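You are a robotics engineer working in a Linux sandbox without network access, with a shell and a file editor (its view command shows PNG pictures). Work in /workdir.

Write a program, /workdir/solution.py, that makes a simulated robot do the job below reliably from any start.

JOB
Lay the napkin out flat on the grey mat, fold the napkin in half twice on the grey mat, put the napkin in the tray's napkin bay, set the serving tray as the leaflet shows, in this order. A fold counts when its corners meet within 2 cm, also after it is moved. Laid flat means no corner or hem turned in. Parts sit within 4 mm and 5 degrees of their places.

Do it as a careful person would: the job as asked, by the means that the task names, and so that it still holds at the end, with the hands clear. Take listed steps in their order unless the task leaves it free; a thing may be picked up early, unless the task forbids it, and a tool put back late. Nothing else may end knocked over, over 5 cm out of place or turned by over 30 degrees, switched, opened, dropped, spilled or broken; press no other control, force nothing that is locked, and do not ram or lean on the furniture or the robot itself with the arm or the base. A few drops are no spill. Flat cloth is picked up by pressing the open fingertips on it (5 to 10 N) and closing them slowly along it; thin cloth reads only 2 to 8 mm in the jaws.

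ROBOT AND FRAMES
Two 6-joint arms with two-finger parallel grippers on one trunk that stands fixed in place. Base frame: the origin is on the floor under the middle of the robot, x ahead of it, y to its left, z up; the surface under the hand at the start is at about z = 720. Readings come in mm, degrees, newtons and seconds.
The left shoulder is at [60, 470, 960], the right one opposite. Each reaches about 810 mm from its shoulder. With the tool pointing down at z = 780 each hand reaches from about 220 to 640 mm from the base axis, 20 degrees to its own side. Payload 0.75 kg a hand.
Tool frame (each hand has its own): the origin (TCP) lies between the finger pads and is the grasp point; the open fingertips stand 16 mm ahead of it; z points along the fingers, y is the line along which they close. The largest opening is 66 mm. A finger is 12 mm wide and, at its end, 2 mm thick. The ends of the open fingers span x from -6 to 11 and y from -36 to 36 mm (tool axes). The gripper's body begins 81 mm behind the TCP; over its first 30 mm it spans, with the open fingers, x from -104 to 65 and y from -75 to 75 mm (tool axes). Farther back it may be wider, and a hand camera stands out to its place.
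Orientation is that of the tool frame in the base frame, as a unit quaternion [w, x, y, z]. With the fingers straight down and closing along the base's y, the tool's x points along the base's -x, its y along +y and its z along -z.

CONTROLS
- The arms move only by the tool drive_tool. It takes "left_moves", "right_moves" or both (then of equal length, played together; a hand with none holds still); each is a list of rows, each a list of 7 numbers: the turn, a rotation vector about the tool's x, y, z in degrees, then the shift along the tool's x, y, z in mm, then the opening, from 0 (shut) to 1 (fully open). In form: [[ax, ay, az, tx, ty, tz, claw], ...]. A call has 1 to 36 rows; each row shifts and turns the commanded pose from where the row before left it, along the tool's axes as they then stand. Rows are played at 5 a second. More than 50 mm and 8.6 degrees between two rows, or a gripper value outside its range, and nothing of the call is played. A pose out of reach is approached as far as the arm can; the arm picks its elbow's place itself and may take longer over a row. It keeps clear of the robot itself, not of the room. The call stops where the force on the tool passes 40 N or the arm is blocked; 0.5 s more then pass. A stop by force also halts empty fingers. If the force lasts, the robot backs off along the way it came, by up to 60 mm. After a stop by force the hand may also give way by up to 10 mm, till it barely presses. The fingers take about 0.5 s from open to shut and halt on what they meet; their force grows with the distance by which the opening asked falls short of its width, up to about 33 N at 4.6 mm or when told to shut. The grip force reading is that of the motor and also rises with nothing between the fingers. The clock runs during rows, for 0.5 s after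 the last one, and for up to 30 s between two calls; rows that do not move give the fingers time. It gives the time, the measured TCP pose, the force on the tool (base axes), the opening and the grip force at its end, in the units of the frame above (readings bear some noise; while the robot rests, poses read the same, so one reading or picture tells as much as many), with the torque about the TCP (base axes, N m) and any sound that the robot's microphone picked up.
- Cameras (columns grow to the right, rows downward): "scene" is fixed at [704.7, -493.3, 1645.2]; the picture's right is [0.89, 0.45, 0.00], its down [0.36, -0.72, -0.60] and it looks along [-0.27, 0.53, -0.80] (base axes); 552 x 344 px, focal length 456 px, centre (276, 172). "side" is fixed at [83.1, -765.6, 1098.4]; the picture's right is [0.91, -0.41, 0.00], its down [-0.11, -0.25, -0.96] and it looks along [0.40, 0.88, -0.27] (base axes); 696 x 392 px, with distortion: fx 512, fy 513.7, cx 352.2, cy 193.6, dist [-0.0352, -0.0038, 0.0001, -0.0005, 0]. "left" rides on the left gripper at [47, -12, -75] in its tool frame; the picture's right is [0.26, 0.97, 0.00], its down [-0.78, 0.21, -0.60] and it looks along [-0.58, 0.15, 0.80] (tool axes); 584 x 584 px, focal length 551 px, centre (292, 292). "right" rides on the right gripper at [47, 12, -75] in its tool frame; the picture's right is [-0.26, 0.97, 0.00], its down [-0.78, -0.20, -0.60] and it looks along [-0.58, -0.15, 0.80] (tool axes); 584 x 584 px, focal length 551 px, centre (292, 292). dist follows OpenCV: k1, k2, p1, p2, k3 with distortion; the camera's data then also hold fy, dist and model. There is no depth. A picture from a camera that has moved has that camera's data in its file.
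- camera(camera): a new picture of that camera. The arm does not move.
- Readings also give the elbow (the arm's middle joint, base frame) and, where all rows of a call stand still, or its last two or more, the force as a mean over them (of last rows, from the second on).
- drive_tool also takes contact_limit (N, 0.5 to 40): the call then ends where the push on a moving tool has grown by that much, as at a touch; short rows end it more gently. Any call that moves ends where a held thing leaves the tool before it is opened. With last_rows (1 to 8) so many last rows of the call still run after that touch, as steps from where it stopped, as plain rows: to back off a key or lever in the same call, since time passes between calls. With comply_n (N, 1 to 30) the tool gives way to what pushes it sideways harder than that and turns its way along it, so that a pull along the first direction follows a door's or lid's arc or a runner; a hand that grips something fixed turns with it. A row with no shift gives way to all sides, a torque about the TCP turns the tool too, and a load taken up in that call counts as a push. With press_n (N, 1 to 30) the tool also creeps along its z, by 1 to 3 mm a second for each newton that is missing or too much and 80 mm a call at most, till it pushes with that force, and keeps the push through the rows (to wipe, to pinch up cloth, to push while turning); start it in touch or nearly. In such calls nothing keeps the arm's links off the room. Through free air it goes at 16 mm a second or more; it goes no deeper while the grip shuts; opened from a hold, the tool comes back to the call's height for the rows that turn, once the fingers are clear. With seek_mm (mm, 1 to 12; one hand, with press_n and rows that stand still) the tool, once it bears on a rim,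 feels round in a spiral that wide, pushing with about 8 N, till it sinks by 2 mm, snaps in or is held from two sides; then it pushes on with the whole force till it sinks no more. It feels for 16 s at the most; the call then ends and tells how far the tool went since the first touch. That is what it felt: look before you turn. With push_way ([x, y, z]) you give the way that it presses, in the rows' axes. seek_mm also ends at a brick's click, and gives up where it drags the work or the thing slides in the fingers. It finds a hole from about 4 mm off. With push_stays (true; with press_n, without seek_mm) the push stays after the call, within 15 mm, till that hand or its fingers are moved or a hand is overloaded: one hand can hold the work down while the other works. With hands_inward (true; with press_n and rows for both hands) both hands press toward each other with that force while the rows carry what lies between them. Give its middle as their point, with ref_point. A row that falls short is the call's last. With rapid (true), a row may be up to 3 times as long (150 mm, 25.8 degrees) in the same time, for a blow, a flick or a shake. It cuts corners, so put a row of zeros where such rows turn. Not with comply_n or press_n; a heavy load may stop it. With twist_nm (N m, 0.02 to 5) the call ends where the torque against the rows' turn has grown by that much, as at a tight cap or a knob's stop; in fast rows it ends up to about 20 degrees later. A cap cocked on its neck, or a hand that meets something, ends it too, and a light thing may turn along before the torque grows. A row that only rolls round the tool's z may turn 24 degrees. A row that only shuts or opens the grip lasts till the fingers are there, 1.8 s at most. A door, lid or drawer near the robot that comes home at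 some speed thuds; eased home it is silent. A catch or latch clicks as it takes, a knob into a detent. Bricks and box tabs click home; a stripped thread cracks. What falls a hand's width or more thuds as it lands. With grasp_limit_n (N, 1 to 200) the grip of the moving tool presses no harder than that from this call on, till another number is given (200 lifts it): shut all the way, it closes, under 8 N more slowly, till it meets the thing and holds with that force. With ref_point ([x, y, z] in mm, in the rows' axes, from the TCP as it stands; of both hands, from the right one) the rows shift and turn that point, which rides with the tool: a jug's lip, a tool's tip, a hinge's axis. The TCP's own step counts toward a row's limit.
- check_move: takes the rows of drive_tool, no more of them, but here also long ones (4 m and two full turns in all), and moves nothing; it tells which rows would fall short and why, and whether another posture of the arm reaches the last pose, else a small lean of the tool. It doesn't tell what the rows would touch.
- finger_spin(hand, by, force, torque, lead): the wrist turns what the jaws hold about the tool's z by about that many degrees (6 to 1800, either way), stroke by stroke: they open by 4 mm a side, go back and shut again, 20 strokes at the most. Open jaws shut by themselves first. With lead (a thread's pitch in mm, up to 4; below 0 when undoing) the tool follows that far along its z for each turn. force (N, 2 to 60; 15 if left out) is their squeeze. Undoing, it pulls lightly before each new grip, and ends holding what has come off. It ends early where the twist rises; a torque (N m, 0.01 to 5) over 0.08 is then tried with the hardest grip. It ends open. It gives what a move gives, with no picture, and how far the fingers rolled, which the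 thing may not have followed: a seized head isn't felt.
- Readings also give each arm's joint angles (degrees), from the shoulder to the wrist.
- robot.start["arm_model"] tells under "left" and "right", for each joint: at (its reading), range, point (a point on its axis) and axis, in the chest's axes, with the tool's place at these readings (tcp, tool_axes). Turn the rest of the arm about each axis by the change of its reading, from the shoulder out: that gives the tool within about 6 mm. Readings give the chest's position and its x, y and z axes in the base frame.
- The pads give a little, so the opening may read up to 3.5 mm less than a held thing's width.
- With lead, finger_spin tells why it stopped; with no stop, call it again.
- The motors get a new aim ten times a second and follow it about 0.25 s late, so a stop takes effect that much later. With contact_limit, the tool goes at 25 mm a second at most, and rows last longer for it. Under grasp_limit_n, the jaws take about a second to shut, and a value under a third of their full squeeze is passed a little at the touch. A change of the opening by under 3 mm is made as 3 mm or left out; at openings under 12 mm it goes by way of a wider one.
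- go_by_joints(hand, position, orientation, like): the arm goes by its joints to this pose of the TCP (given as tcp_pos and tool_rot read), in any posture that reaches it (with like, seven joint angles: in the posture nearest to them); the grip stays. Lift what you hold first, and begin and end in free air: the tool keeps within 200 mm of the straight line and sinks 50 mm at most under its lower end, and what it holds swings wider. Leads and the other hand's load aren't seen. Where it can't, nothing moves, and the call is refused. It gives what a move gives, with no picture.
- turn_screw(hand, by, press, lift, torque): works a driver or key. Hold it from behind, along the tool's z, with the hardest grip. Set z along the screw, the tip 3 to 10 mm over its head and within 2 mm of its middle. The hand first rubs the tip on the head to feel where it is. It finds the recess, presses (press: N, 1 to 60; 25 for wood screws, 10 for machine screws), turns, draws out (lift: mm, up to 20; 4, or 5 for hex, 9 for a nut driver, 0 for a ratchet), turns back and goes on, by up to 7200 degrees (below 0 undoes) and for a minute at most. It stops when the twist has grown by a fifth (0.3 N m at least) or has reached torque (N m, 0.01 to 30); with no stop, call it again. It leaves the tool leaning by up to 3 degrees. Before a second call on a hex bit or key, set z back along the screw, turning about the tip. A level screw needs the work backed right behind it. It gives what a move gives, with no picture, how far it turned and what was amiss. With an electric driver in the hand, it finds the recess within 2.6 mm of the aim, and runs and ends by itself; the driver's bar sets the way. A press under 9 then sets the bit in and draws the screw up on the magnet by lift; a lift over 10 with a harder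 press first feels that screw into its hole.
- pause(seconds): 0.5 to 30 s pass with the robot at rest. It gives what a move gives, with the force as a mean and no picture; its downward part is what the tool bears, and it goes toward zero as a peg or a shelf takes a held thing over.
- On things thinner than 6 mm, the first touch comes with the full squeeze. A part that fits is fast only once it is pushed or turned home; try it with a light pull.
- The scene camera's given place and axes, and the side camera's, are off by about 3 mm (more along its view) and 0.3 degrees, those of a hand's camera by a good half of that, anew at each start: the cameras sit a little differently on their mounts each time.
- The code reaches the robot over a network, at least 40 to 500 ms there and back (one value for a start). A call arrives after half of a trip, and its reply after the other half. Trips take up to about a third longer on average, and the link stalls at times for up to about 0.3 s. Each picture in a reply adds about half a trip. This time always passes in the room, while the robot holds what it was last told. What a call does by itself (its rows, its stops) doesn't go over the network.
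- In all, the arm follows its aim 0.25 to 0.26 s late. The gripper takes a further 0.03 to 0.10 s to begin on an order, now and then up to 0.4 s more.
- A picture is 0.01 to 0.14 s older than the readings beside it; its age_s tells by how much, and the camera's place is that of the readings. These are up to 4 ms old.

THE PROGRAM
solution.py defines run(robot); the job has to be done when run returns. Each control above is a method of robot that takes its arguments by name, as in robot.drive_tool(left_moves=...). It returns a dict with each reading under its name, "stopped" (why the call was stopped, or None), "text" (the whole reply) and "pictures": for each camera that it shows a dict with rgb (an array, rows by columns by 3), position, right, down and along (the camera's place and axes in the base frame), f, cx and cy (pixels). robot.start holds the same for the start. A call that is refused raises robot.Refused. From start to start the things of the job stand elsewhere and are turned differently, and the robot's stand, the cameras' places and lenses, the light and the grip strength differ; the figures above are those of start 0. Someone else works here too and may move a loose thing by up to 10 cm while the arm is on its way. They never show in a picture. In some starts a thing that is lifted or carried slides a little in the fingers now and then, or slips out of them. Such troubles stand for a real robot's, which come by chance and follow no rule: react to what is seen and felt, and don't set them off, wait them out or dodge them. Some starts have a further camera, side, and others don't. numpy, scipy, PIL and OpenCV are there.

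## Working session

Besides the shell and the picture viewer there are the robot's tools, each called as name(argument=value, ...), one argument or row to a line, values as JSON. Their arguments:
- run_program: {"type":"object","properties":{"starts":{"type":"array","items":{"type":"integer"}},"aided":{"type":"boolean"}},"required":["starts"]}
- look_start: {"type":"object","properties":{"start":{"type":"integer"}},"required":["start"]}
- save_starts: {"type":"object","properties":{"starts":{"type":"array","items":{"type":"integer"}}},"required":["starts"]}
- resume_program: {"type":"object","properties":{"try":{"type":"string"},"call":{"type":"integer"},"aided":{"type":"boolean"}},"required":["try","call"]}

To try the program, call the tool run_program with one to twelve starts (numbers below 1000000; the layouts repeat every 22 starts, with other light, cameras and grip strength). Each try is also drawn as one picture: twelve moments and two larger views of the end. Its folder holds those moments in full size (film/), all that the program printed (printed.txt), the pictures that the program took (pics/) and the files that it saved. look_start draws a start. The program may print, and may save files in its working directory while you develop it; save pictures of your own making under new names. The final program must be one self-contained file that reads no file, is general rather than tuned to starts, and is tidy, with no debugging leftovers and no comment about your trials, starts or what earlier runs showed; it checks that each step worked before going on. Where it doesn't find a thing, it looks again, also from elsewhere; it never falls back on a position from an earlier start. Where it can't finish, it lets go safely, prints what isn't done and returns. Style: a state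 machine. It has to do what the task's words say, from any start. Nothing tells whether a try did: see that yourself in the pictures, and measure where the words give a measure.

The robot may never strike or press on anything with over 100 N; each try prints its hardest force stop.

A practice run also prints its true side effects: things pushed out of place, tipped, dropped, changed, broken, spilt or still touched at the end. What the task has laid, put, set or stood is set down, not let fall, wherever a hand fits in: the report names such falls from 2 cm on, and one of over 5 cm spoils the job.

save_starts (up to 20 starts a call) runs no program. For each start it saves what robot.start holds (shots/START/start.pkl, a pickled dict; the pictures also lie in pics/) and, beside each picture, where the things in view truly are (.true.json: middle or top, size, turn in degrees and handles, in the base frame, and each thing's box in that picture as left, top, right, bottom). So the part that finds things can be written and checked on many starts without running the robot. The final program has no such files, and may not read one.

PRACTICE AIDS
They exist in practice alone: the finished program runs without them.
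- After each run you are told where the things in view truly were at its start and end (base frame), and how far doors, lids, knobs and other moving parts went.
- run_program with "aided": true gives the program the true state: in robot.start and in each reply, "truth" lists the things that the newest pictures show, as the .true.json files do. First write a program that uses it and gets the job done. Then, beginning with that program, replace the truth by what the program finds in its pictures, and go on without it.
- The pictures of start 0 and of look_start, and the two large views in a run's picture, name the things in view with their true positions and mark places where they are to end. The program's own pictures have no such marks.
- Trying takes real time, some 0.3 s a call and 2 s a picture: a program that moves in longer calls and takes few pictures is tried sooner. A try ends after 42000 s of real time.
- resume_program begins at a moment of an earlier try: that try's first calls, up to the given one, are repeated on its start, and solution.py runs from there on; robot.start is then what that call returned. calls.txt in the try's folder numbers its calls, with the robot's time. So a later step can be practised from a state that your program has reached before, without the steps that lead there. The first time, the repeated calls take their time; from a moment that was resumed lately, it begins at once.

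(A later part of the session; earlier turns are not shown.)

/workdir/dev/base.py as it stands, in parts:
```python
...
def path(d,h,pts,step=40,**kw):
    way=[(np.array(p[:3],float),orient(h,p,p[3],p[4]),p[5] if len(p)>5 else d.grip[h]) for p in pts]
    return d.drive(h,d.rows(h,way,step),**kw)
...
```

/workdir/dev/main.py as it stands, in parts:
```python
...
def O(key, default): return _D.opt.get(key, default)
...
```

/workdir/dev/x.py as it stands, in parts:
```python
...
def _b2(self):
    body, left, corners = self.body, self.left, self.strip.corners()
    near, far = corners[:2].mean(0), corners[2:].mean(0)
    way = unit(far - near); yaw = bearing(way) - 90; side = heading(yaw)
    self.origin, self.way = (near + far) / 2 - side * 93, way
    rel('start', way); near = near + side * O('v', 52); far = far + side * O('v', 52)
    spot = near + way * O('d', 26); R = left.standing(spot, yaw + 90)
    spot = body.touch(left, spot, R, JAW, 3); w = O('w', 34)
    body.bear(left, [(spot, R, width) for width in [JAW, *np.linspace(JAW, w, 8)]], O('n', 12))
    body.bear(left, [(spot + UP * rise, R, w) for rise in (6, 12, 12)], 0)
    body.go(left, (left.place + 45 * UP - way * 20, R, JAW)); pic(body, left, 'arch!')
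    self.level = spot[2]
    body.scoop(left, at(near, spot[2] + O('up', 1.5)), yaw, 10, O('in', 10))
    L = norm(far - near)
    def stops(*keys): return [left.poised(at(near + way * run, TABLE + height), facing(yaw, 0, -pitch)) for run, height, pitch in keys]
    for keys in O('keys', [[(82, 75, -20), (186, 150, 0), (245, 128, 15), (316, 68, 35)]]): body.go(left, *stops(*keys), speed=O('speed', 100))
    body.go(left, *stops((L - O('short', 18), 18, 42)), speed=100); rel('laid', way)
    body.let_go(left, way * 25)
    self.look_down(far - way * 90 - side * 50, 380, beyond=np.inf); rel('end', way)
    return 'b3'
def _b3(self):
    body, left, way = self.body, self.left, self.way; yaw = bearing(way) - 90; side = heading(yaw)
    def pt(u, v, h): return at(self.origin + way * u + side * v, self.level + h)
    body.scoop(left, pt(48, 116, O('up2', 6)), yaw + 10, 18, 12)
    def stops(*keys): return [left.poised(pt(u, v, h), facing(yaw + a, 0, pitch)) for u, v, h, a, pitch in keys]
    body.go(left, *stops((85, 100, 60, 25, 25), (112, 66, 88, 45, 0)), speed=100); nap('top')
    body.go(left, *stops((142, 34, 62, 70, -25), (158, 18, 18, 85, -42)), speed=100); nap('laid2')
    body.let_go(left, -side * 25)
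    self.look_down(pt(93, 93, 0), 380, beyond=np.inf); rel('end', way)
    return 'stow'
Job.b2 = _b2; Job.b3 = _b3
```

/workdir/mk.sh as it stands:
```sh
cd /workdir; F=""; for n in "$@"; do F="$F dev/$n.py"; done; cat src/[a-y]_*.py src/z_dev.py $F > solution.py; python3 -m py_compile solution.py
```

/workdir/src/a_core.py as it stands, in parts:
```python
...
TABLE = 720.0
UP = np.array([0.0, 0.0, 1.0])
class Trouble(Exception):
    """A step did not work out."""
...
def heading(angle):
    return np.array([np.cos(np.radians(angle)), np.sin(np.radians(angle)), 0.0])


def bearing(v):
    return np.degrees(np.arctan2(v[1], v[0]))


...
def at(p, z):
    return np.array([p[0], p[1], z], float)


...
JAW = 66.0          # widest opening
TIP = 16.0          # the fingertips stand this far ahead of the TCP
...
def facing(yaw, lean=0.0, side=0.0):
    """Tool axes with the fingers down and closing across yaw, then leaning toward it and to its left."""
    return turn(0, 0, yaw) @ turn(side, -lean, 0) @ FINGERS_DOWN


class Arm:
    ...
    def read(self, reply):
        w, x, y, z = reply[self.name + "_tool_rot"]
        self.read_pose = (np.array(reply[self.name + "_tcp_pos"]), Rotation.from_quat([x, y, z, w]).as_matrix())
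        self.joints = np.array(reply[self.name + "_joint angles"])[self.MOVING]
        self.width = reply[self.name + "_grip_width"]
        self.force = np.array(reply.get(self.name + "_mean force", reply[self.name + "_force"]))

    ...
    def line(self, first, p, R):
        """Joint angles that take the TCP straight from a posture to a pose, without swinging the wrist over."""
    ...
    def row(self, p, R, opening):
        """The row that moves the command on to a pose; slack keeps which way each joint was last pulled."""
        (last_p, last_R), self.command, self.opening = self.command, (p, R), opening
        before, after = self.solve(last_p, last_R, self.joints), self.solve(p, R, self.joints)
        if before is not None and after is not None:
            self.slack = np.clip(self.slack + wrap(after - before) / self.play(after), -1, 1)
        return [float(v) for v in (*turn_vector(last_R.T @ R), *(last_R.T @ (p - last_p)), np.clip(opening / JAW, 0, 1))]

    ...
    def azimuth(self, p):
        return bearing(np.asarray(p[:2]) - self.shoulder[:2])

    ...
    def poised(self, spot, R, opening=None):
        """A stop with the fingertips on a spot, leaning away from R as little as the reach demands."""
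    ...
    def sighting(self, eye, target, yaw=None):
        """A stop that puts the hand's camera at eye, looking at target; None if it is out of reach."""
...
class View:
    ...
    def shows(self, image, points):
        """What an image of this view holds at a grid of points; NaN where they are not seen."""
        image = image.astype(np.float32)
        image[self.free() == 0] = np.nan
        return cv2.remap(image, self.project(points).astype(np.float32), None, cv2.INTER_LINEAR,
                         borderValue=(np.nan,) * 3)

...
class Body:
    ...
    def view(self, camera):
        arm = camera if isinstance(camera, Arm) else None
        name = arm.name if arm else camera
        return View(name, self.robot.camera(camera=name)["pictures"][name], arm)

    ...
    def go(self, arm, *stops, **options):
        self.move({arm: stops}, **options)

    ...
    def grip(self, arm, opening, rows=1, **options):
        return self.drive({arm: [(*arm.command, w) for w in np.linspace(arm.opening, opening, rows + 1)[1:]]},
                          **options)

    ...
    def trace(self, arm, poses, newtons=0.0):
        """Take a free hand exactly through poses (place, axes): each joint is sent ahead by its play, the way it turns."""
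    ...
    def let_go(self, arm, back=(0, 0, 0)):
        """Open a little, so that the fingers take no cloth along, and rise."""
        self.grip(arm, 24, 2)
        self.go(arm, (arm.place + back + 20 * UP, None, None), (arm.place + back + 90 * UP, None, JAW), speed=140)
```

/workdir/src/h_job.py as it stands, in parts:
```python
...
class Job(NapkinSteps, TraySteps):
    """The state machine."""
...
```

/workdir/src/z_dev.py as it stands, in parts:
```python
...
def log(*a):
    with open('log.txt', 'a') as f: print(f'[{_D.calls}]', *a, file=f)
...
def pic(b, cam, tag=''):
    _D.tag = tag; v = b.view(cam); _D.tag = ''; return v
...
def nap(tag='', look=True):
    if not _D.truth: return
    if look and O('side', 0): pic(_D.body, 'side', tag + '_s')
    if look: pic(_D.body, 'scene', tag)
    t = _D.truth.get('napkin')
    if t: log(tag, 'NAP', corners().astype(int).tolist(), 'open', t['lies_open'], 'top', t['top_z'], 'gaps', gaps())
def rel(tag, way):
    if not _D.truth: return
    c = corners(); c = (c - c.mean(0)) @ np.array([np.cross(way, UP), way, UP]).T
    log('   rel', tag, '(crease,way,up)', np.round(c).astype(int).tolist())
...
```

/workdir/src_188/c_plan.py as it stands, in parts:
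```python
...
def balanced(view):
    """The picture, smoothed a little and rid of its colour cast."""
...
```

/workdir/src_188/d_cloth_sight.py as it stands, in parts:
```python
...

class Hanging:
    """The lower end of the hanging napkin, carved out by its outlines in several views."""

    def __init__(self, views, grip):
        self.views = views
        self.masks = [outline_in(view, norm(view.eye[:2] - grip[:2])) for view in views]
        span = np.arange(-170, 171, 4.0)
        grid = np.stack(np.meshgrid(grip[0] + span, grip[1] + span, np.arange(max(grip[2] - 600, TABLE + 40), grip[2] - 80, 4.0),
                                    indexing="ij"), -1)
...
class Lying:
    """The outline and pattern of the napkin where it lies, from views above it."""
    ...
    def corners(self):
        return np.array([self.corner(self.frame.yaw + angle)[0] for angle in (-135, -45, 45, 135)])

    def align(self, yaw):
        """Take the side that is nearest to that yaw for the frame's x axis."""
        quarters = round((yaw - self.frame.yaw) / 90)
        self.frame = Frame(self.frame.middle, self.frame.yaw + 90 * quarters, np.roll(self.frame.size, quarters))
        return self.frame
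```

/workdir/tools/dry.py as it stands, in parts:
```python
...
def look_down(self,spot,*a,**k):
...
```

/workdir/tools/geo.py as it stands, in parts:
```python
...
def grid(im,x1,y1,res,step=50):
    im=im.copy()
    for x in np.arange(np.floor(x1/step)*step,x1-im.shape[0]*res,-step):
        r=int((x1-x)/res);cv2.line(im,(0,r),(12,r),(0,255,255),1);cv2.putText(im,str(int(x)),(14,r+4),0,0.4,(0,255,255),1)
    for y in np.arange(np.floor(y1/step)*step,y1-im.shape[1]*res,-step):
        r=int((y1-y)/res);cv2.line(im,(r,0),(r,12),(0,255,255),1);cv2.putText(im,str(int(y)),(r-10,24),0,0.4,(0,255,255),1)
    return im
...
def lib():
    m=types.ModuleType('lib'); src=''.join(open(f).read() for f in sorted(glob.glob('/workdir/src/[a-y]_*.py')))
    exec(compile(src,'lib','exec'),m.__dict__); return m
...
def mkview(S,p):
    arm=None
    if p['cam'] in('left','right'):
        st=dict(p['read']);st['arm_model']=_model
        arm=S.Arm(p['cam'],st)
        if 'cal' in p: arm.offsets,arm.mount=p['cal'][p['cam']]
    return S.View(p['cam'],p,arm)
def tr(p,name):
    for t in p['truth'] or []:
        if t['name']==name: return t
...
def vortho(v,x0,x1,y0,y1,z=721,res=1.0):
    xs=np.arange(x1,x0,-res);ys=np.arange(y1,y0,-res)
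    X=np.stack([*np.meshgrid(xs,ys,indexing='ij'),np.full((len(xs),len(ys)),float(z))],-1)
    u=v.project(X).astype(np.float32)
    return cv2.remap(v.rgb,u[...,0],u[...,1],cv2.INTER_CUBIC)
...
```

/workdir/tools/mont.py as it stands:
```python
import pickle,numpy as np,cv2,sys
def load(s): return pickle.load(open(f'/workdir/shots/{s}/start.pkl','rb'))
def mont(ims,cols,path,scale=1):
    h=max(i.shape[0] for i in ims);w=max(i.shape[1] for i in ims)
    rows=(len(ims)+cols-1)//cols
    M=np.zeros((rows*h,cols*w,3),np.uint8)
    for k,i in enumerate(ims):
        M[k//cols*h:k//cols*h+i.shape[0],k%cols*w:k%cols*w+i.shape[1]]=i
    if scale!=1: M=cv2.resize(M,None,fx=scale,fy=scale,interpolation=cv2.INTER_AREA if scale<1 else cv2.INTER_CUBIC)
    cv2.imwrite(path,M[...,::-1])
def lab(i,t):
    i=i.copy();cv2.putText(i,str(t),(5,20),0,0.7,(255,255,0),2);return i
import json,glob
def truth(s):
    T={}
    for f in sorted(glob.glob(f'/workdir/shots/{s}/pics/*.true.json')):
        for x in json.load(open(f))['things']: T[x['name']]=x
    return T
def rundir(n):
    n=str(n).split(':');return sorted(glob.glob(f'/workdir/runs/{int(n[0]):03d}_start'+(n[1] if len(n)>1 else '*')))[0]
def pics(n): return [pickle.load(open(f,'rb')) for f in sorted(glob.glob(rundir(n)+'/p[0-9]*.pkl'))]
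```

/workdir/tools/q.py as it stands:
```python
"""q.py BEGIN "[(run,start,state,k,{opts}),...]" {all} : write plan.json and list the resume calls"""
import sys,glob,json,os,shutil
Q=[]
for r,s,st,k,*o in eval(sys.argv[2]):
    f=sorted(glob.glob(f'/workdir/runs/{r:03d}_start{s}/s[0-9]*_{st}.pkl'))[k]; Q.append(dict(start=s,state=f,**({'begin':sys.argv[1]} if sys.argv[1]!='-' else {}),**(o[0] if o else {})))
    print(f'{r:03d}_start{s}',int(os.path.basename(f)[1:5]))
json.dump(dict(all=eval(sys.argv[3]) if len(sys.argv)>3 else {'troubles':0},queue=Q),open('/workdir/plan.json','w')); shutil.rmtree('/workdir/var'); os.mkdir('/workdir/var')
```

View /workdir/view/m.png

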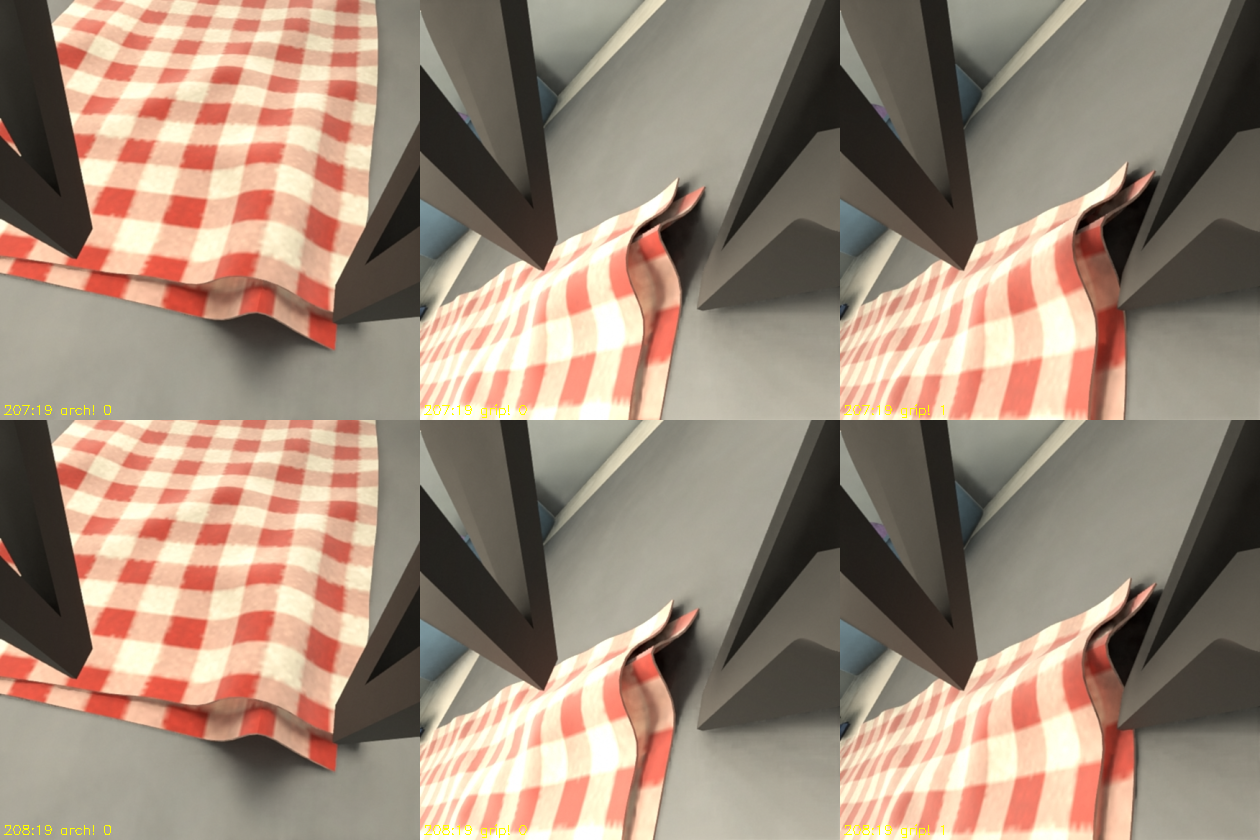

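```bash
cd /workdir; sed -n 40,80p tools/geo.py; cat > /tmp/t.py <<'E'
import sys;sys.path.insert(0,'/workdir/tools')
from geo import *
S=lib();ims=[]
for r,k,v0 in [(199,1,0),(200,1,0),(201,1,8),(202,0,0),(204,0,0),(206,0,52),(207,0,52),(208,0,52)]:
    p=[p for p in pics(f'{r}:19') if p['tag']=='arch!'][k];v=mkview(S,p)
    spot=np.array([449.+v0,440,720]);way=S.heading(90);side=S.heading(0)
    us,vs=np.arange(-30.,41),np.arange(-50.,51)
    im=v.shows(S.balanced(v),spot+us[:,None,None]*way+vs[:,None]*side)
    ims.append(cv2.resize(np.nan_to_num(im)[::-1].clip(0,255).astype(np.uint8),None,fx=3,fy=3));cv2.line(ims[-1],(151,0),(151,300),(0,255,255),1)
cv2.imwrite('/workdir/view/m.png',np.vstack([np.hstack(ims[:4]),np.hstack(ims[4:])])[:,:,::-1])
E
python3 /tmp/t.py
```

```text
    im=im.copy()
    for x in np.arange(np.floor(x1/step)*step,x1-im.shape[0]*res,-step):
        r=int((x1-x)/res);cv2.line(im,(0,r),(12,r),(0,255,255),1);cv2.putText(im,str(int(x)),(14,r+4),0,0.4,(0,255,255),1)
    for y in np.arange(np.floor(y1/step)*step,y1-im.shape[1]*res,-step):
        r=int((y1-y)/res);cv2.line(im,(r,0),(r,12),(0,255,255),1);cv2.putText(im,str(int(y)),(r-10,24),0,0.4,(0,255,255),1)
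    return im
import types
def lib():
    m=types.ModuleType('lib'); src=''.join(open(f).read() for f in sorted(glob.glob('/workdir/src/[a-y]_*.py')))
    exec(compile(src,'lib','exec'),m.__dict__); return m
_model=load(0)['arm_model']
def mkview(S,p):
    arm=None
    if p['cam'] in('left','right'):
        st=dict(p['read']);st['arm_model']=_model
        arm=S.Arm(p['cam'],st)
        if 'cal' in p: arm.offsets,arm.mount=p['cal'][p['cam']]
    return S.View(p['cam'],p,arm)
def tr(p,name):
    for t in p['truth'] or []:
        if t['name']==name: return t
def marked(S,p):
    v=mkview(S,p);im=p['rgb'].copy();n=tr(p,'napkin')
    if n:
        for k,u in enumerate(v.project(np.array(n['own_corners']))):
            if abs(u).max()<3000:
                cv2.circle(im,tuple(int(x) for x in u),6,(0,255,255),1);cv2.putText(im,str(k),(int(u[0])+7,int(u[1])),0,0.5,(0,255,255),1)
    return im
def vortho(v,x0,x1,y0,y1,z=721,res=1.0):
    xs=np.arange(x1,x0,-res);ys=np.arange(y1,y0,-res)
    X=np.stack([*np.meshgrid(xs,ys,indexing='ij'),np.full((len(xs),len(ys)),float(z))],-1)
    u=v.project(X).astype(np.float32)
    return cv2.remap(v.rgb,u[...,0],u[...,1],cv2.INTER_CUBIC)
def topview(S,p,box=(250,750,0,600),res=1.0):
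    im=grid(vortho(mkview(S,p),*box,721,res),box[1],box[3],res);n=tr(p,'napkin')
    if n:
        for k,c in enumerate(n['own_corners']):
            u=(int((box[3]-c[1])/res),int((box[1]-c[0])/res));cv2.circle(im,u,4,(0,255,255),1);cv2.putText(im,str(k),(u[0]+5,u[1]),0,0.5,(0,255,255),1)
    return im
import re
def survey(S,s,run=101):
```

View /workdir/view/m.png

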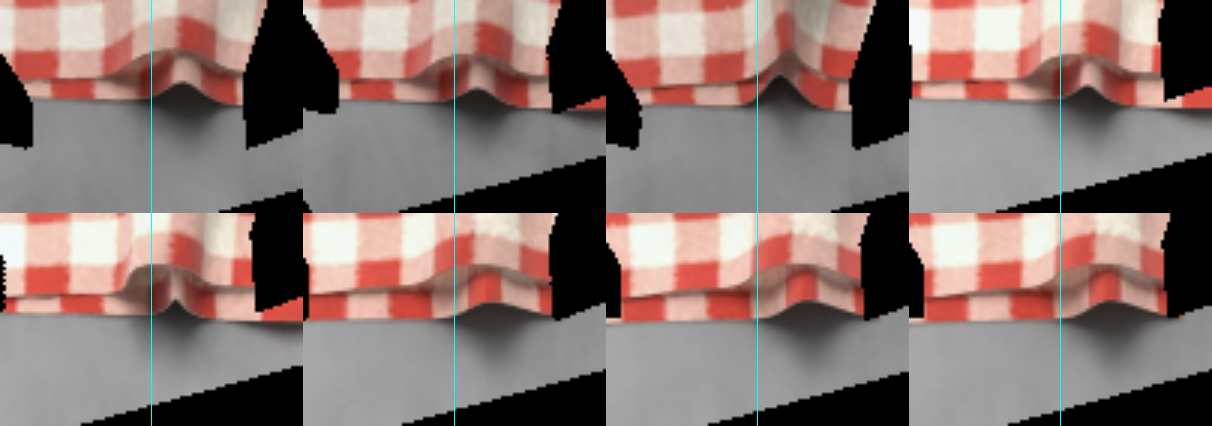

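```bash
cd /workdir; python3 - <<'E'
s=open('src/d_cloth_sight.py').read()
s=s.replace('''class Hanging:''','''def arch_mouth(view, spot, way):
    """The shadow under an arch in a hem that runs across that way, close by the spot."""
    points = spot + np.arange(-26.0, 17.0)[:, None, None] * way + np.arange(-28.0, 29.0)[:, None] * np.cross(way, UP)
    light = cv2.GaussianBlur(np.nan_to_num(view.shows(view.rgb[..., 0], points), nan=255), (0, 0), 3)
    log('   mouth', points.reshape(-1, 3)[light.argmin()] - spot, round(light.min() / np.median(light[0]), 2))  #D
    if light.min() > 0.8 * np.median(light[0]):
        raise Trouble("the hem did not rise")
    return points.reshape(-1, 3)[light.argmin()]


class Hanging:''')
open('src/d_cloth_sight.py','w').write(s)
s=open('dev/x.py').read()
s=s.replace("""(left.place + 45 * UP - way * 20, R, JAW)); pic(body, left, 'arch!')""","""(left.place + 55 * UP - way * 25 + side * 12, R, JAW)); mouth = arch_mouth(pic(body, left, 'arch!'), at(near + side * 8, TABLE), way) + side * 2.5""")
s=s.replace("body.scoop(left, at(near, spot[2]","far = far + side * ((mouth - near) @ side); near = mouth\n    body.scoop(left, at(near, spot[2]")
s=s.replace("""    body.scoop(left, pt(48, 116""","""    stereo(self, pt(93, 93, 0))
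    body.scoop(left, pt(48, 116""")
s=s.replace("yaw + 10, 18, 12)","yaw + 10, O('bef', 18), O('dep', 12))").replace("""    self.look_down(pt(93, 93, 0), 380, beyond=np.inf); rel""","""    stereo(self, pt(93, 93, 0)); self.look_down(pt(93, 93, 0), 380, beyond=np.inf); rel""")
s+='''
def stereo(self, c):
    left = self.left; out = heading(left.azimuth(c)); side = np.cross(UP, out)
    for back, aside in ((60, -60), (60, 60), (160, 0)):
        for more in range(0, 200, 20):
            stop = left.sighting(c + 330 * UP - out * (back + more) + side * aside, c - out * 30, bearing(out))
            if stop: break
        self.body.go(left, stop, speed=230); pic(self.body, left, 'stereo')
'''
open('dev/x.py','w').write(s)
E
sed -i "s/exec(compile(src,'lib','exec'),m.__dict__); return m/m.log=print; exec(compile(src,'lib','exec'),m.__dict__); return m/" tools/geo.py
sh mk.sh main x; python3 tools/q.py b2 "[(161,19,'fold_second',0,{'up2':11,'bef':12,'dep':8})]" "{'troubles':0,'side':1,'until':'stow'}"
```

```text
161_start19 192
```

resume_program(
  try="161_start19",
  call=192,
  aided=true,
)

```text
start 19: the program ran to its end; ended at 435 s after 51 calls; force stops 0; side effects: none; picture: runs/209_start19/film.png
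truly, at the start (base frame, mm): napkin middle [420.0, 146.0, 747.0], its own corners [[342.0, 254.0, 727.0], [356.0, 82.0, 727.0], [413.0, 136.0, 797.0], [521.0, 231.0, 727.0]], 21% lying open; grey mat top [568.0, 520.0, 720.0], turned -90.0 degrees; tray's napkin bay top [410.0, 154.0, 726.0], turned -97.0 degrees; serving tray middle [450.0, 149.0, 730.0], turned -97.0 degrees; oil cruet middle [643.0, -55.0, 767.0], turned 118.0 degrees; yellow stopper middle [480.0, -200.0, 733.0], turned 96.0 degrees; salt pot middle [551.0, -117.0, 743.0], turned -176.0 degrees; blue lid middle [619.0, -153.0, 732.0], turned 159.0 degrees; oregano pot middle [432.0, -135.0, 743.0], turned -17.0 degrees; green lid middle [403.0, -212.0, 732.0], turned -81.0 degrees; pepper pot middle [362.0, -96.0, 743.0], turned -104.0 degrees; black lid middle [310.0, -164.0, 732.0], turned 85.0 degrees
truly, at the end (base frame, mm): napkin middle [470.0, 724.0, 725.0], its own corners [[546.0, 840.0, 721.0], [546.0, 828.0, 721.0], [538.0, 809.0, 739.0], [547.0, 809.0, 722.0]], 27% lying open; grey mat top [568.0, 520.0, 720.0], turned -90.0 degrees; tray's napkin bay top [411.0, 154.0, 726.0], turned -97.0 degrees; serving tray middle [450.0, 150.0, 730.0], turned -97.0 degrees; oil cruet middle [643.0, -55.0, 767.0], turned 118.0 degrees; yellow stopper middle [480.0, -200.0, 733.0], turned 96.0 degrees; salt pot middle [551.0, -117.0, 743.0], turned -176.0 degrees; blue lid middle [619.0, -153.0, 732.0], turned 159.0 degrees; oregano pot middle [432.0, -135.0, 743.0], turned -17.0 degrees; green lid middle [403.0, -212.0, 732.0], turned -81.0 degrees; pepper pot middle [362.0, -96.0, 743.0], turned -104.0 degrees; black lid middle [310.0, -164.0, 732.0], turned 85.0 degrees; olive oil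 tin middle [362.0, -375.0, 740.0], turned 0.0 degrees; folded t-shirt middle [470.0, 972.0, 751.0], turned -86.0 degrees; folded t-shirt middle [468.0, 956.0, 730.0], turned -91.0 degrees; caper jar middle [493.0, -375.0, 753.0], turned -90.0 degrees
truly, parts that move: brown carton left wall turns from 90 (shut) to 0 (open) degrees: 2 at the start, 2 to 2 on the way, 2 at the end
```

```bash
cd /workdir; grep -h "rel end\|!!\|Error\|toe\|pinch w\|mouth" runs/209_start19/log.txt | cut -c1-150; cat > tools/relief.py <<'E'
import sys;sys.path.insert(0,'/workdir/tools')
from geo import *
S=lib()
def relief(views,pts,hs):
    ims=[np.log(S.balanced(v)+20) for v in views];costs=[]
    for h in hs:
        L=np.array([v.shows(im,pts+h*S.UP) for v,im in zip(views,ims)])
        L=L-np.nanmean(np.where(np.isfinite(L.sum(0)),L,np.nan),(1,2),keepdims=True)
        n=np.isfinite(L[...,0]).sum(0);c=np.sqrt(np.nanvar(L,0,ddof=1).sum(-1));c=np.where(n>1,np.minimum(c,0.3),0.3).astype(np.float32)
        costs.append(cv2.GaussianBlur(c,(0,0),2))
    return hs[np.argmin(costs,0)]
import warnings;warnings.simplefilter('ignore')
rows=[]
for rid in sys.argv[1].split():
    P=[p for p in pics(rid) if p['tag']=='stereo'];row=[]
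    for k in range(0,len(P),3):
        V=[mkview(S,p) for p in P[k:k+3]];c=np.array(tr(P[k],'napkin')['centre'],float)
        xs=np.arange(c[0]+130,c[0]-130,-2.);ys=np.arange(c[1]+130,c[1]-130,-2.)
        X=np.stack([*np.meshgrid(xs,ys,indexing='ij'),np.full((130,130),720.)],-1)
        H=relief(V,X,np.arange(-6.,40));im=grid(vortho(V[0],c[0]-130,c[0]+130,c[1]-130,c[1]+130,732,260/390)[:390,:390],c[0]+130,c[1]+130,260/390)
        col=cv2.resize(cv2.applyColorMap(((H+0).clip(0,32)*7.9).astype(np.uint8),cv2.COLORMAP_TURBO)[:,:,::-1].copy(),(390,390),interpolation=0)
        for i in range(20,115,10):
            for j in range(20,115,10): cv2.putText(col,str(int(H[i,j])),(j*3-6,i*3+3),0,0.33,(0,0,0),1)
        row+=[im,col]
    rows.append(np.hstack((row+[row[0]*0]*4)[:4]))
cv2.imwrite('/workdir/view/m.png',np.vstack(rows)[:,:,::-1])
E
python3 tools/relief.py 209:19
```

```text
[201]    mouth [1. 1. 0.] 0.4
[204]    toe [-0.8 -8.3  0.8]
[206]    toe [ 2.2  7.7 -0.1]
[208]    pinch w 1.9 [ 2.  21.2 15.4]
[214]    rel end (crease,way,up) [[2, 18, -5], [2, 6, -5], [-6, -12, 13], [3, -13, -4]]
[223]    toe [  3.  -10.7   0.3]
[225]    toe [-1.5  7.1  0.7]
[227]    pinch w 0.0 [-3.4 20.3 16.7]
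[243]    rel end (crease,way,up) [[2, 18, -5], [2, 6, -5], [-6, -12, 13], [3, -13, -4]]
```

View /workdir/view/m.png

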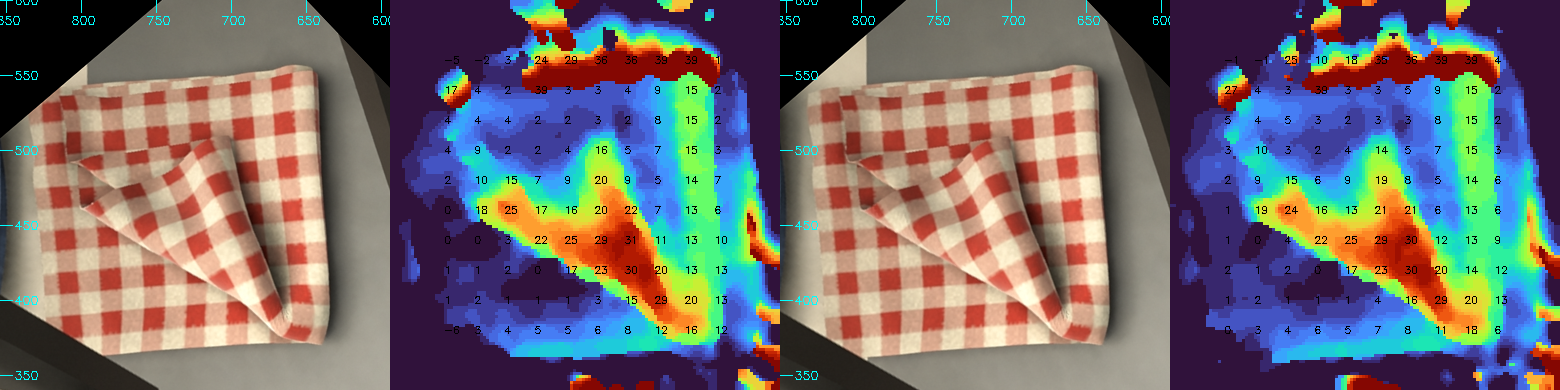

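```bash
cd /workdir; python3 - <<'E'
s=open('src/d_cloth_sight.py').read()
s=s.replace('''class Hanging:''','''def relief(views, points):
    """How high over a grid of points the views agree best on the pattern."""
    images, heights, misfits = [np.log(balanced(view) + 20) for view in views], np.arange(-4.0, 40), []
    with warnings.catch_warnings(action="ignore"):
        for height in heights:
            layers = np.array([view.shows(image, points + height * UP) for view, image in zip(views, images)])
            layers -= np.nanmean(layers + 0 * layers.sum(0), (1, 2), keepdims=True)
            misfits.append(cv2.GaussianBlur(np.fmin(np.sqrt(np.nanvar(layers, 0, ddof=1).sum(-1)), 0.3), (0, 0), 2))
    return ndimage.median_filter(heights[np.argmin(misfits, 0)], 5)


class Hanging:''')
open('src/d_cloth_sight.py','w').write(s)
s=open('dev/x.py').read()
s=s[:s.index('def _b3')]+'''def _b3(self):
    body, left, way = self.body, self.left, self.way
    views = stereo(self, self.origin + way * 93 + heading(bearing(way) - 90) * 93)
    napkin = Lying(views, TABLE + 5); frame = napkin.align(bearing(way)); log('   frame', frame.middle, frame.size, frame.yaw)
    yaw = frame.yaw - 90; way = heading(frame.yaw); side = heading(yaw); origin = frame.corners[3]
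    def pt(u, v, h): return at(origin + way * u + side * v, TABLE + h)
    us, vs = np.arange(0, 130.0, 2), np.arange(0, 190.0, 2)
    H = relief(views, origin + vs[:, None, None] * side + us[:, None] * way)
    rise = H - np.minimum.accumulate(np.where(us > 24, H, 99), 1)
    has = rise[:, us < 110].max(1) > 7; k = 45
    while k < 84 and has[k]: k += 1
    k -= 13; crest = np.argmax(rise[k, us < 110]); j = np.flatnonzero(rise[k, :crest] < 0.5 * rise[k, crest])[-1]; base = H[k, crest] - rise[k, crest]
    log('   flap', us[j], vs[k], base, H[k, 10:55].astype(int).tolist())
    body.scoop(left, pt(us[j], vs[k], base + O('up2', 4)), yaw + 12, O('bef', 8), O('dep', 14))
    def stops(*keys): return [left.poised(pt(u, v, h), facing(yaw + a, 0, pitch)) for u, v, h, a, pitch in keys]
    body.go(left, *stops((88, 100, 60, 25, 25), (112, 66, 88, 45, 0), (142, 32, 62, 70, -25), (158, O('ve', 14), 18, 85, -42)), speed=100); nap('laid2')
    body.let_go(left, -side * 25)
    stereo(self, pt(93, 93, 0)); rel('end', way)
    return 'stow'
Job.b2 = _b2; Job.b3 = _b3
def stereo(self, c):
    left = self.left; out = heading(left.azimuth(c)); side = np.cross(UP, out); views = []
    for back, aside in ((60, -60), (160, 0), (60, 60)):
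        for more in range(0, 200, 20):
            stop = left.sighting(c + 350 * UP - out * (back + more) + side * aside, c, bearing(out))
            if stop: break
        self.body.go(left, stop, speed=230); views.append(pic(self.body, left, 'stereo'))
    return views
'''
s=s.replace("    self.look_down(far - way * 90 - side * 50, 380, beyond=np.inf); rel('end', way)\n","    nap('free'); rel('end', way)\n")
s=s.replace("[[(82, 75, -20), (186, 150, 0), (245, 128, 15), (316, 68, 35)]]","[[(75, 75, -20), (190, O('h', 175), 0), (250, 135, 15), (314, 68, 35)]]")
open('dev/x.py','w').write(s)
E
sh mk.sh main x; python3 tools/q.py b2 "[(161,19,'fold_second',0,{'v':40}),(161,19,'fold_second',0,{'v':52,'w':42,'h':185})]" "{'troubles':0,'side':1,'until':'stow'}"
```

```text
161_start19 192
161_start19 192
```

resume_program(
  try="161_start19",
  call=192,
  aided=true,
)

```text
start 19: the program ran to its end; ended at 437 s after 46 calls; force stops 0; side effects: none; picture: runs/210_start19/film.png
truly, at the start (base frame, mm): napkin middle [420.0, 146.0, 747.0], its own corners [[342.0, 254.0, 727.0], [356.0, 82.0, 727.0], [413.0, 136.0, 797.0], [521.0, 231.0, 727.0]], 21% lying open; grey mat top [568.0, 520.0, 720.0], turned -90.0 degrees; tray's napkin bay top [410.0, 154.0, 726.0], turned -97.0 degrees; serving tray middle [450.0, 149.0, 730.0], turned -97.0 degrees; oil cruet middle [643.0, -55.0, 767.0], turned 118.0 degrees; yellow stopper middle [480.0, -200.0, 733.0], turned 96.0 degrees; salt pot middle [551.0, -117.0, 743.0], turned -176.0 degrees; blue lid middle [619.0, -153.0, 732.0], turned 159.0 degrees; oregano pot middle [432.0, -135.0, 743.0], turned -17.0 degrees; green lid middle [403.0, -212.0, 732.0], turned -81.0 degrees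; pepper pot middle [362.0, -96.0, 743.0], turned -104.0 degrees; black lid middle [310.0, -164.0, 732.0], turned 85.0 degrees
truly, at the end (base frame, mm): napkin middle [464.0, 720.0, 725.0], its own corners [[542.0, 824.0, 725.0], [542.0, 812.0, 721.0], [540.0, 810.0, 731.0], [550.0, 805.0, 721.0]], 26% lying open; grey mat top [568.0, 520.0, 720.0], turned -90.0 degrees; tray's napkin bay top [411.0, 154.0, 726.0], turned -97.0 degrees; serving tray middle [450.0, 150.0, 730.0], turned -97.0 degrees; oil cruet middle [643.0, -55.0, 767.0], turned 118.0 degrees; yellow stopper middle [480.0, -200.0, 733.0], turned 96.0 degrees; salt pot middle [551.0, -117.0, 743.0], turned -176.0 degrees; blue lid middle [619.0, -153.0, 732.0], turned 159.0 degrees; oregano pot middle [432.0, -135.0, 743.0], turned -17.0 degrees; green lid middle [403.0, -212.0, 732.0], turned -81.0 degrees; pepper pot middle [362.0, -96.0, 743.0], turned -104.0 degrees; black lid middle [310.0, -164.0, 732.0], turned 85.0 degrees; olive oil tin middle [362.0, -375.0, 740.0], turned 0.0 degrees; folded t-shirt middle [471.0, 971.0, 751.0], turned -85.0 degrees; folded t-shirt middle [468.0, 956.0, 730.0], turned -91.0 degrees; caper jar middle [493.0, -375.0, 753.0], turned -90.0 degrees
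truly, parts that move: brown carton left wall turns from 90 (shut) to 0 (open) degrees: 2 at the start, 2 to 2 on the way, 2 at the end
```

resume_program(
  try="161_start19",
  call=192,
  aided=true,
)

```text
start 19: the program ran to its end; ended at 433 s after 46 calls; force stops 0; side effects: none; picture: runs/211_start19/film.png
truly, at the start (base frame, mm): napkin middle [420.0, 146.0, 747.0], its own corners [[342.0, 254.0, 727.0], [356.0, 82.0, 727.0], [413.0, 136.0, 797.0], [521.0, 231.0, 727.0]], 21% lying open; grey mat top [568.0, 520.0, 720.0], turned -90.0 degrees; tray's napkin bay top [410.0, 154.0, 726.0], turned -97.0 degrees; serving tray middle [450.0, 149.0, 730.0], turned -97.0 degrees; oil cruet middle [643.0, -55.0, 767.0], turned 118.0 degrees; yellow stopper middle [480.0, -200.0, 733.0], turned 96.0 degrees; salt pot middle [551.0, -117.0, 743.0], turned -176.0 degrees; blue lid middle [619.0, -153.0, 732.0], turned 159.0 degrees; oregano pot middle [432.0, -135.0, 743.0], turned -17.0 degrees; green lid middle [403.0, -212.0, 732.0], turned -81.0 degrees; pepper pot middle [362.0, -96.0, 743.0], turned -104.0 degrees; black lid middle [310.0, -164.0, 732.0], turned 85.0 degrees
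truly, at the end (base frame, mm): napkin middle [459.0, 727.0, 724.0], its own corners [[545.0, 836.0, 725.0], [545.0, 823.0, 721.0], [536.0, 815.0, 728.0], [537.0, 806.0, 723.0]], 27% lying open; grey mat top [568.0, 520.0, 720.0], turned -90.0 degrees; tray's napkin bay top [411.0, 154.0, 726.0], turned -97.0 degrees; serving tray middle [450.0, 150.0, 730.0], turned -97.0 degrees; oil cruet middle [643.0, -55.0, 767.0], turned 118.0 degrees; yellow stopper middle [480.0, -200.0, 733.0], turned 96.0 degrees; salt pot middle [551.0, -117.0, 743.0], turned -176.0 degrees; blue lid middle [619.0, -153.0, 732.0], turned 159.0 degrees; oregano pot middle [432.0, -135.0, 743.0], turned -17.0 degrees; green lid middle [403.0, -212.0, 732.0], turned -81.0 degrees; pepper pot middle [362.0, -96.0, 743.0], turned -104.0 degrees; black lid middle [310.0, -164.0, 732.0], turned 85.0 degrees; olive oil tin middle [362.0, -375.0, 740.0], turned 0.0 degrees; folded t-shirt middle [471.0, 970.0, 751.0], turned -86.0 degrees; folded t-shirt middle [469.0, 960.0, 730.0], turned -90.0 degrees; caper jar middle [493.0, -375.0, 753.0], turned -90.0 degrees
truly, parts that move: brown carton left wall turns from 90 (shut) to 0 (open) degrees: 2 at the start, 2 to 2 on the way, 2 at the end
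```

```bash
cd /workdir; grep -h "rel end\|!!\|Error\|toe\|pinch w\|mouth\|flap\|frame\|free" runs/{210,211}_start19/log.txt | cut -c1-200; python3 tools/relief.py "210:19 211:19"
```

```text
[201]    mouth [6. 4. 0.] 0.42
[204]    toe [ 0.2 -9.6  0.5]
[206]    toe [ 1.3  8.6 -0.2]
[208]    pinch w 2.4 [ 1.8 21.5 16.2]
[214] free NAP [[542, 824, 725], [542, 812, 721], [540, 809, 734], [550, 805, 721]] open 0.26 top 753.0 gaps [12, 13, 16, 21, 17, 10]
[214]    rel end (crease,way,up) [[-1, 12, 0], [-2, 0, -4], [-4, -3, 9], [6, -8, -4]]
[220]    frame [456.2 727.3 720. ] [192.4 194.1] 91.24536430835724
[220]    flap 68.0 122.0 3.0 [15, 15, 14, 14, 14, 14, 12, 7, 6, 6, 6, 6, 6, 5, 3, 3, 3, 3, 3, 3, 3, 6, 7, 7, 8, 15, 16, 16, 17, 18, 18, 19, 18, 18, 17, 16, 15, 13, 11, 10, 9, 9, 8, 8, 7]
[223]    toe [ 1.4 -5.7  0.5]
[225]    toe [-2.6 13.6  0.9]
[227]    pinch w 0.0 [-5.8 26.1 17.2]
[238]    rel end (crease,way,up) [[-1, 11, 0], [-2, -1, -4], [-4, -3, 6], [6, -8, -4]]
[201]    mouth [3. 0. 0.] 0.44
[204]    toe [-0.4 -9.   0.6]
[206]    toe [ 1.5  7.7 -0.3]
[208]    pinch w 2.2 [ 1.1 21.3 17.1]
[214] free NAP [[544, 836, 725], [545, 823, 721], [546, 807, 737], [550, 806, 722]] open 0.27 top 759.0 gaps [13, 22, 15, 30, 31, 17]
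[214]    rel end (crease,way,up) [[-2, 18, -1], [-1, 5, -5], [0, -11, 11], [4, -12, -4]]
[220]    frame [459.6 738.3 720. ] [209.4 191.9] 92.24574255943298
[220]    flap 54.0 136.0 7.0 [13, 12, 10, 9, 8, 7, 7, 7, 7, 7, 7, 8, 8, 7, 7, 8, 8, 13, 14, 14, 19, 19, 21, 21, 21, 20, 20, 19, 18, 16, 14, 13, 13, 12, 12, 11, 10, 8, 7, 7, 6, 6, 5, 5, 5]
[223]    toe [ 3.6 -5.2  4.2]
[225]    toe [-5.  14.2 -1.8]
[227]    pinch w 2.2 [-7.8 27.  14.9]
[238]    rel end (crease,way,up) [[5, 16, 1], [4, 3, -3], [-5, -5, 4], [-4, -14, -1]]
```

View /workdir/view/m.png

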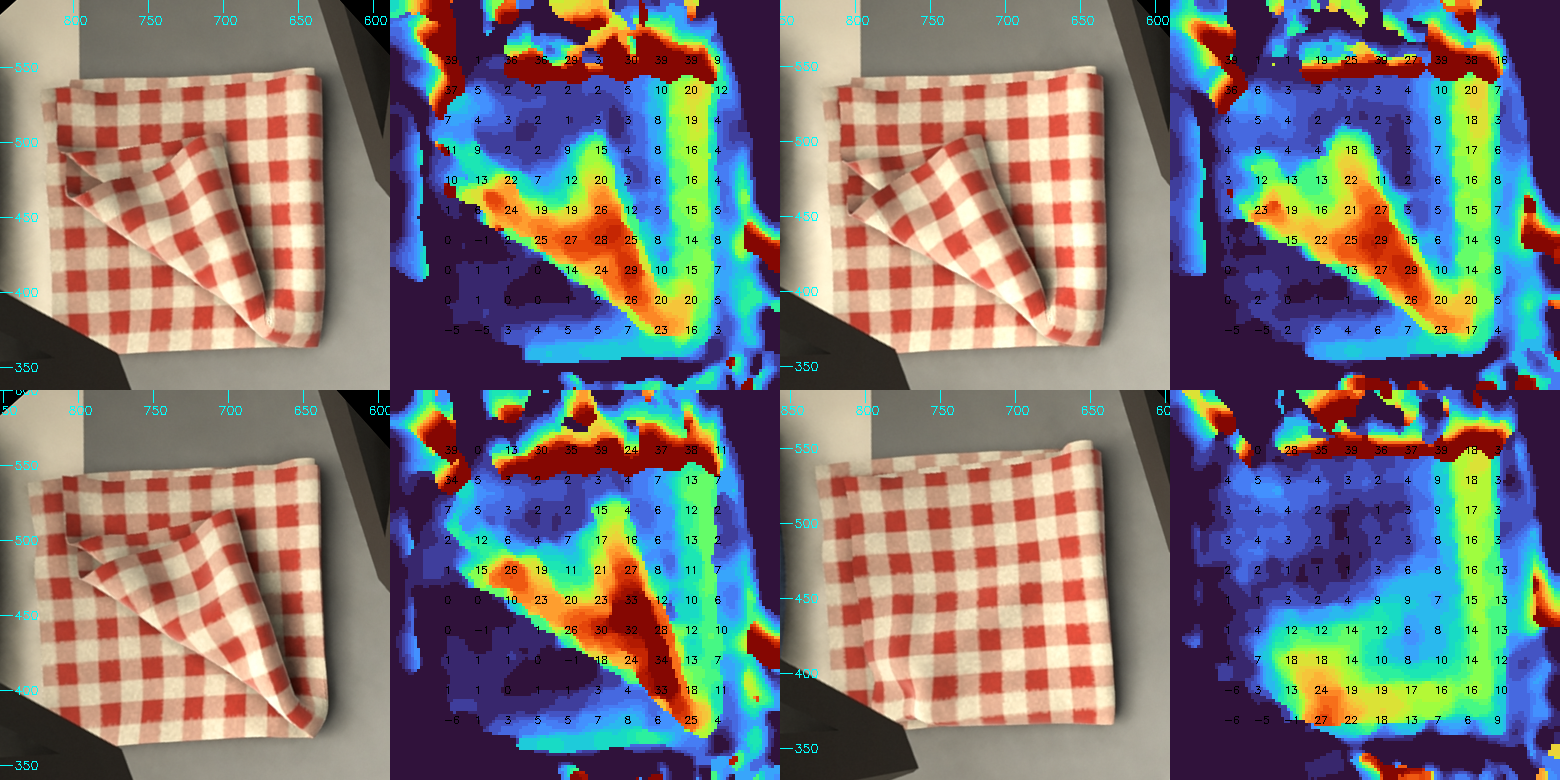

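```bash
cd /workdir; python3 - <<'E'
s=open('dev/x.py').read()
s=s.replace("""    body.scoop(left, pt(us[j], vs[k], base + O('up2', 4)), yaw + 12, O('bef', 8), O('dep', 14))
""","""    R = facing(yaw + 18, 0, O('p2', 6)); p = pt(us[j] + O('dep', 11), vs[k] - 3, base + O('up2', 3)) - R[:, 2] * TIP
    body.go(left, (p + 60 * UP, R, 44), (p + 26 * UP, R, 44), speed=160)
    body.trace(left, [(p + rise * UP, R) for rise in (20, 16)]); body.trace(left, [(p + rise * UP, R) for rise in (10, 5, 2, 0)]); log('   toe', left.place - p)
    pic(body, left, 'grip!'); body.grip(left, 0, 5); pic(body, left, 'grip!'); log('   pinch w', left.width)
    s = np.hypot(us[j] - 12, vs[k]) + 14
""")
s=s.replace("(88, 100, 60, 25, 25), (112, 66, 88, 45, 0), (142, 32, 62, 70, -25), (158, O('ve', 14), 18, 85, -42)","(88, 100, 60, 30, 0), (s - 45, 68, 85, 48, -8), (s - 15, 36, 58, 70, -28), (s, O('ve', 20), 16, 88, -42)")
s=s.replace("[[(75, 75, -20), (190, O('h', 175), 0), (250, 135, 15), (314, 68, 35)]]): body.go(left, *stops(*keys), speed=O('speed', 100))","[[(75, 75, -20), (190, O('h', 175), 0)], [(250, 135, 15)], [(314, 68, 35)]]): body.go(left, *stops(*keys), speed=O('speed', 100)); nap('top'); log('   tips', left.tips - near)")
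open('dev/x.py','w').write(s)
E
sh mk.sh main x; python3 tools/q.py b2 "[(161,19,'fold_second',0,{'v':40,'w':40}),(161,19,'fold_second',0,{'v':50,'w':42})]" "{'troubles':0,'side':1,'until':'stow'}"
```

```text
161_start19 192
161_start19 192
```

resume_program(
  try="161_start19",
  call=192,
  aided=true,
)

```text
start 19: the program ran to its end; ended at 439 s after 53 calls; force stops 0; side effects: none; picture: runs/212_start19/film.png
truly, at the start (base frame, mm): napkin middle [420.0, 146.0, 747.0], its own corners [[342.0, 254.0, 727.0], [356.0, 82.0, 727.0], [413.0, 136.0, 797.0], [521.0, 231.0, 727.0]], 21% lying open; grey mat top [568.0, 520.0, 720.0], turned -90.0 degrees; tray's napkin bay top [410.0, 154.0, 726.0], turned -97.0 degrees; serving tray middle [450.0, 149.0, 730.0], turned -97.0 degrees; oil cruet middle [643.0, -55.0, 767.0], turned 118.0 degrees; yellow stopper middle [480.0, -200.0, 733.0], turned 96.0 degrees; salt pot middle [551.0, -117.0, 743.0], turned -176.0 degrees; blue lid middle [619.0, -153.0, 732.0], turned 159.0 degrees; oregano pot middle [432.0, -135.0, 743.0], turned -17.0 degrees; green lid middle [403.0, -212.0, 732.0], turned -81.0 degrees; pepper pot middle [362.0, -96.0, 743.0], turned -104.0 degrees; black lid middle [310.0, -164.0, 732.0], turned 85.0 degrees
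truly, at the end (base frame, mm): napkin middle [454.0, 720.0, 724.0], its own corners [[541.0, 826.0, 725.0], [541.0, 814.0, 721.0], [529.0, 809.0, 727.0], [530.0, 801.0, 723.0]], 27% lying open; grey mat top [568.0, 520.0, 720.0], turned -90.0 degrees; tray's napkin bay top [411.0, 154.0, 726.0], turned -97.0 degrees; serving tray middle [450.0, 150.0, 730.0], turned -97.0 degrees; oil cruet middle [643.0, -55.0, 767.0], turned 118.0 degrees; yellow stopper middle [480.0, -200.0, 733.0], turned 96.0 degrees; salt pot middle [551.0, -117.0, 743.0], turned -176.0 degrees; blue lid middle [619.0, -153.0, 732.0], turned 159.0 degrees; oregano pot middle [432.0, -135.0, 743.0], turned -17.0 degrees; green lid middle [403.0, -212.0, 732.0], turned -81.0 degrees; pepper pot middle [362.0, -96.0, 743.0], turned -104.0 degrees; black lid middle [310.0, -164.0, 732.0], turned 85.0 degrees; olive oil tin middle [362.0, -375.0, 740.0], turned 0.0 degrees; folded t-shirt middle [473.0, 970.0, 751.0], turned -86.0 degrees; folded t-shirt middle [469.0, 957.0, 730.0], turned -91.0 degrees; caper jar middle [493.0, -375.0, 753.0], turned -90.0 degrees
truly, parts that move: brown carton left wall turns from 90 (shut) to 0 (open) degrees: 2 at the start, 2 to 2 on the way, 2 at the end
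```

resume_program(
  try="161_start19",
  call=192,
  aided=true,
)

```text
start 19: the program ran to its end; ended at 433 s after 53 calls; force stops 0; side effects: none; picture: runs/213_start19/film.png
truly, at the start (base frame, mm): napkin middle [420.0, 146.0, 747.0], its own corners [[342.0, 254.0, 727.0], [356.0, 82.0, 727.0], [413.0, 136.0, 797.0], [521.0, 231.0, 727.0]], 21% lying open; grey mat top [568.0, 520.0, 720.0], turned -90.0 degrees; tray's napkin bay top [410.0, 154.0, 726.0], turned -97.0 degrees; serving tray middle [450.0, 149.0, 730.0], turned -97.0 degrees; oil cruet middle [643.0, -55.0, 767.0], turned 118.0 degrees; yellow stopper middle [480.0, -200.0, 733.0], turned 96.0 degrees; salt pot middle [551.0, -117.0, 743.0], turned -176.0 degrees; blue lid middle [619.0, -153.0, 732.0], turned 159.0 degrees; oregano pot middle [432.0, -135.0, 743.0], turned -17.0 degrees; green lid middle [403.0, -212.0, 732.0], turned -81.0 degrees; pepper pot middle [362.0, -96.0, 743.0], turned -104.0 degrees; black lid middle [310.0, -164.0, 732.0], turned 85.0 degrees
truly, at the end (base frame, mm): napkin middle [455.0, 721.0, 724.0], its own corners [[540.0, 827.0, 725.0], [540.0, 815.0, 721.0], [535.0, 810.0, 727.0], [535.0, 802.0, 723.0]], 27% lying open; grey mat top [568.0, 520.0, 720.0], turned -90.0 degrees; tray's napkin bay top [411.0, 154.0, 726.0], turned -97.0 degrees; serving tray middle [450.0, 150.0, 730.0], turned -97.0 degrees; oil cruet middle [643.0, -55.0, 767.0], turned 118.0 degrees; yellow stopper middle [480.0, -200.0, 733.0], turned 96.0 degrees; salt pot middle [551.0, -117.0, 743.0], turned -176.0 degrees; blue lid middle [619.0, -153.0, 732.0], turned 159.0 degrees; oregano pot middle [432.0, -135.0, 743.0],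 turned -17.0 degrees; green lid middle [403.0, -212.0, 732.0], turned -81.0 degrees; pepper pot middle [362.0, -96.0, 743.0], turned -104.0 degrees; black lid middle [310.0, -164.0, 732.0], turned 85.0 degrees; olive oil tin middle [362.0, -375.0, 740.0], turned 0.0 degrees; folded t-shirt middle [472.0, 972.0, 751.0], turned -86.0 degrees; folded t-shirt middle [469.0, 957.0, 730.0], turned -91.0 degrees; caper jar middle [493.0, -375.0, 753.0], turned -90.0 degrees
truly, parts that move: brown carton left wall turns from 90 (shut) to 0 (open) degrees: 2 at the start, 2 to 2 on the way, 2 at the end
```

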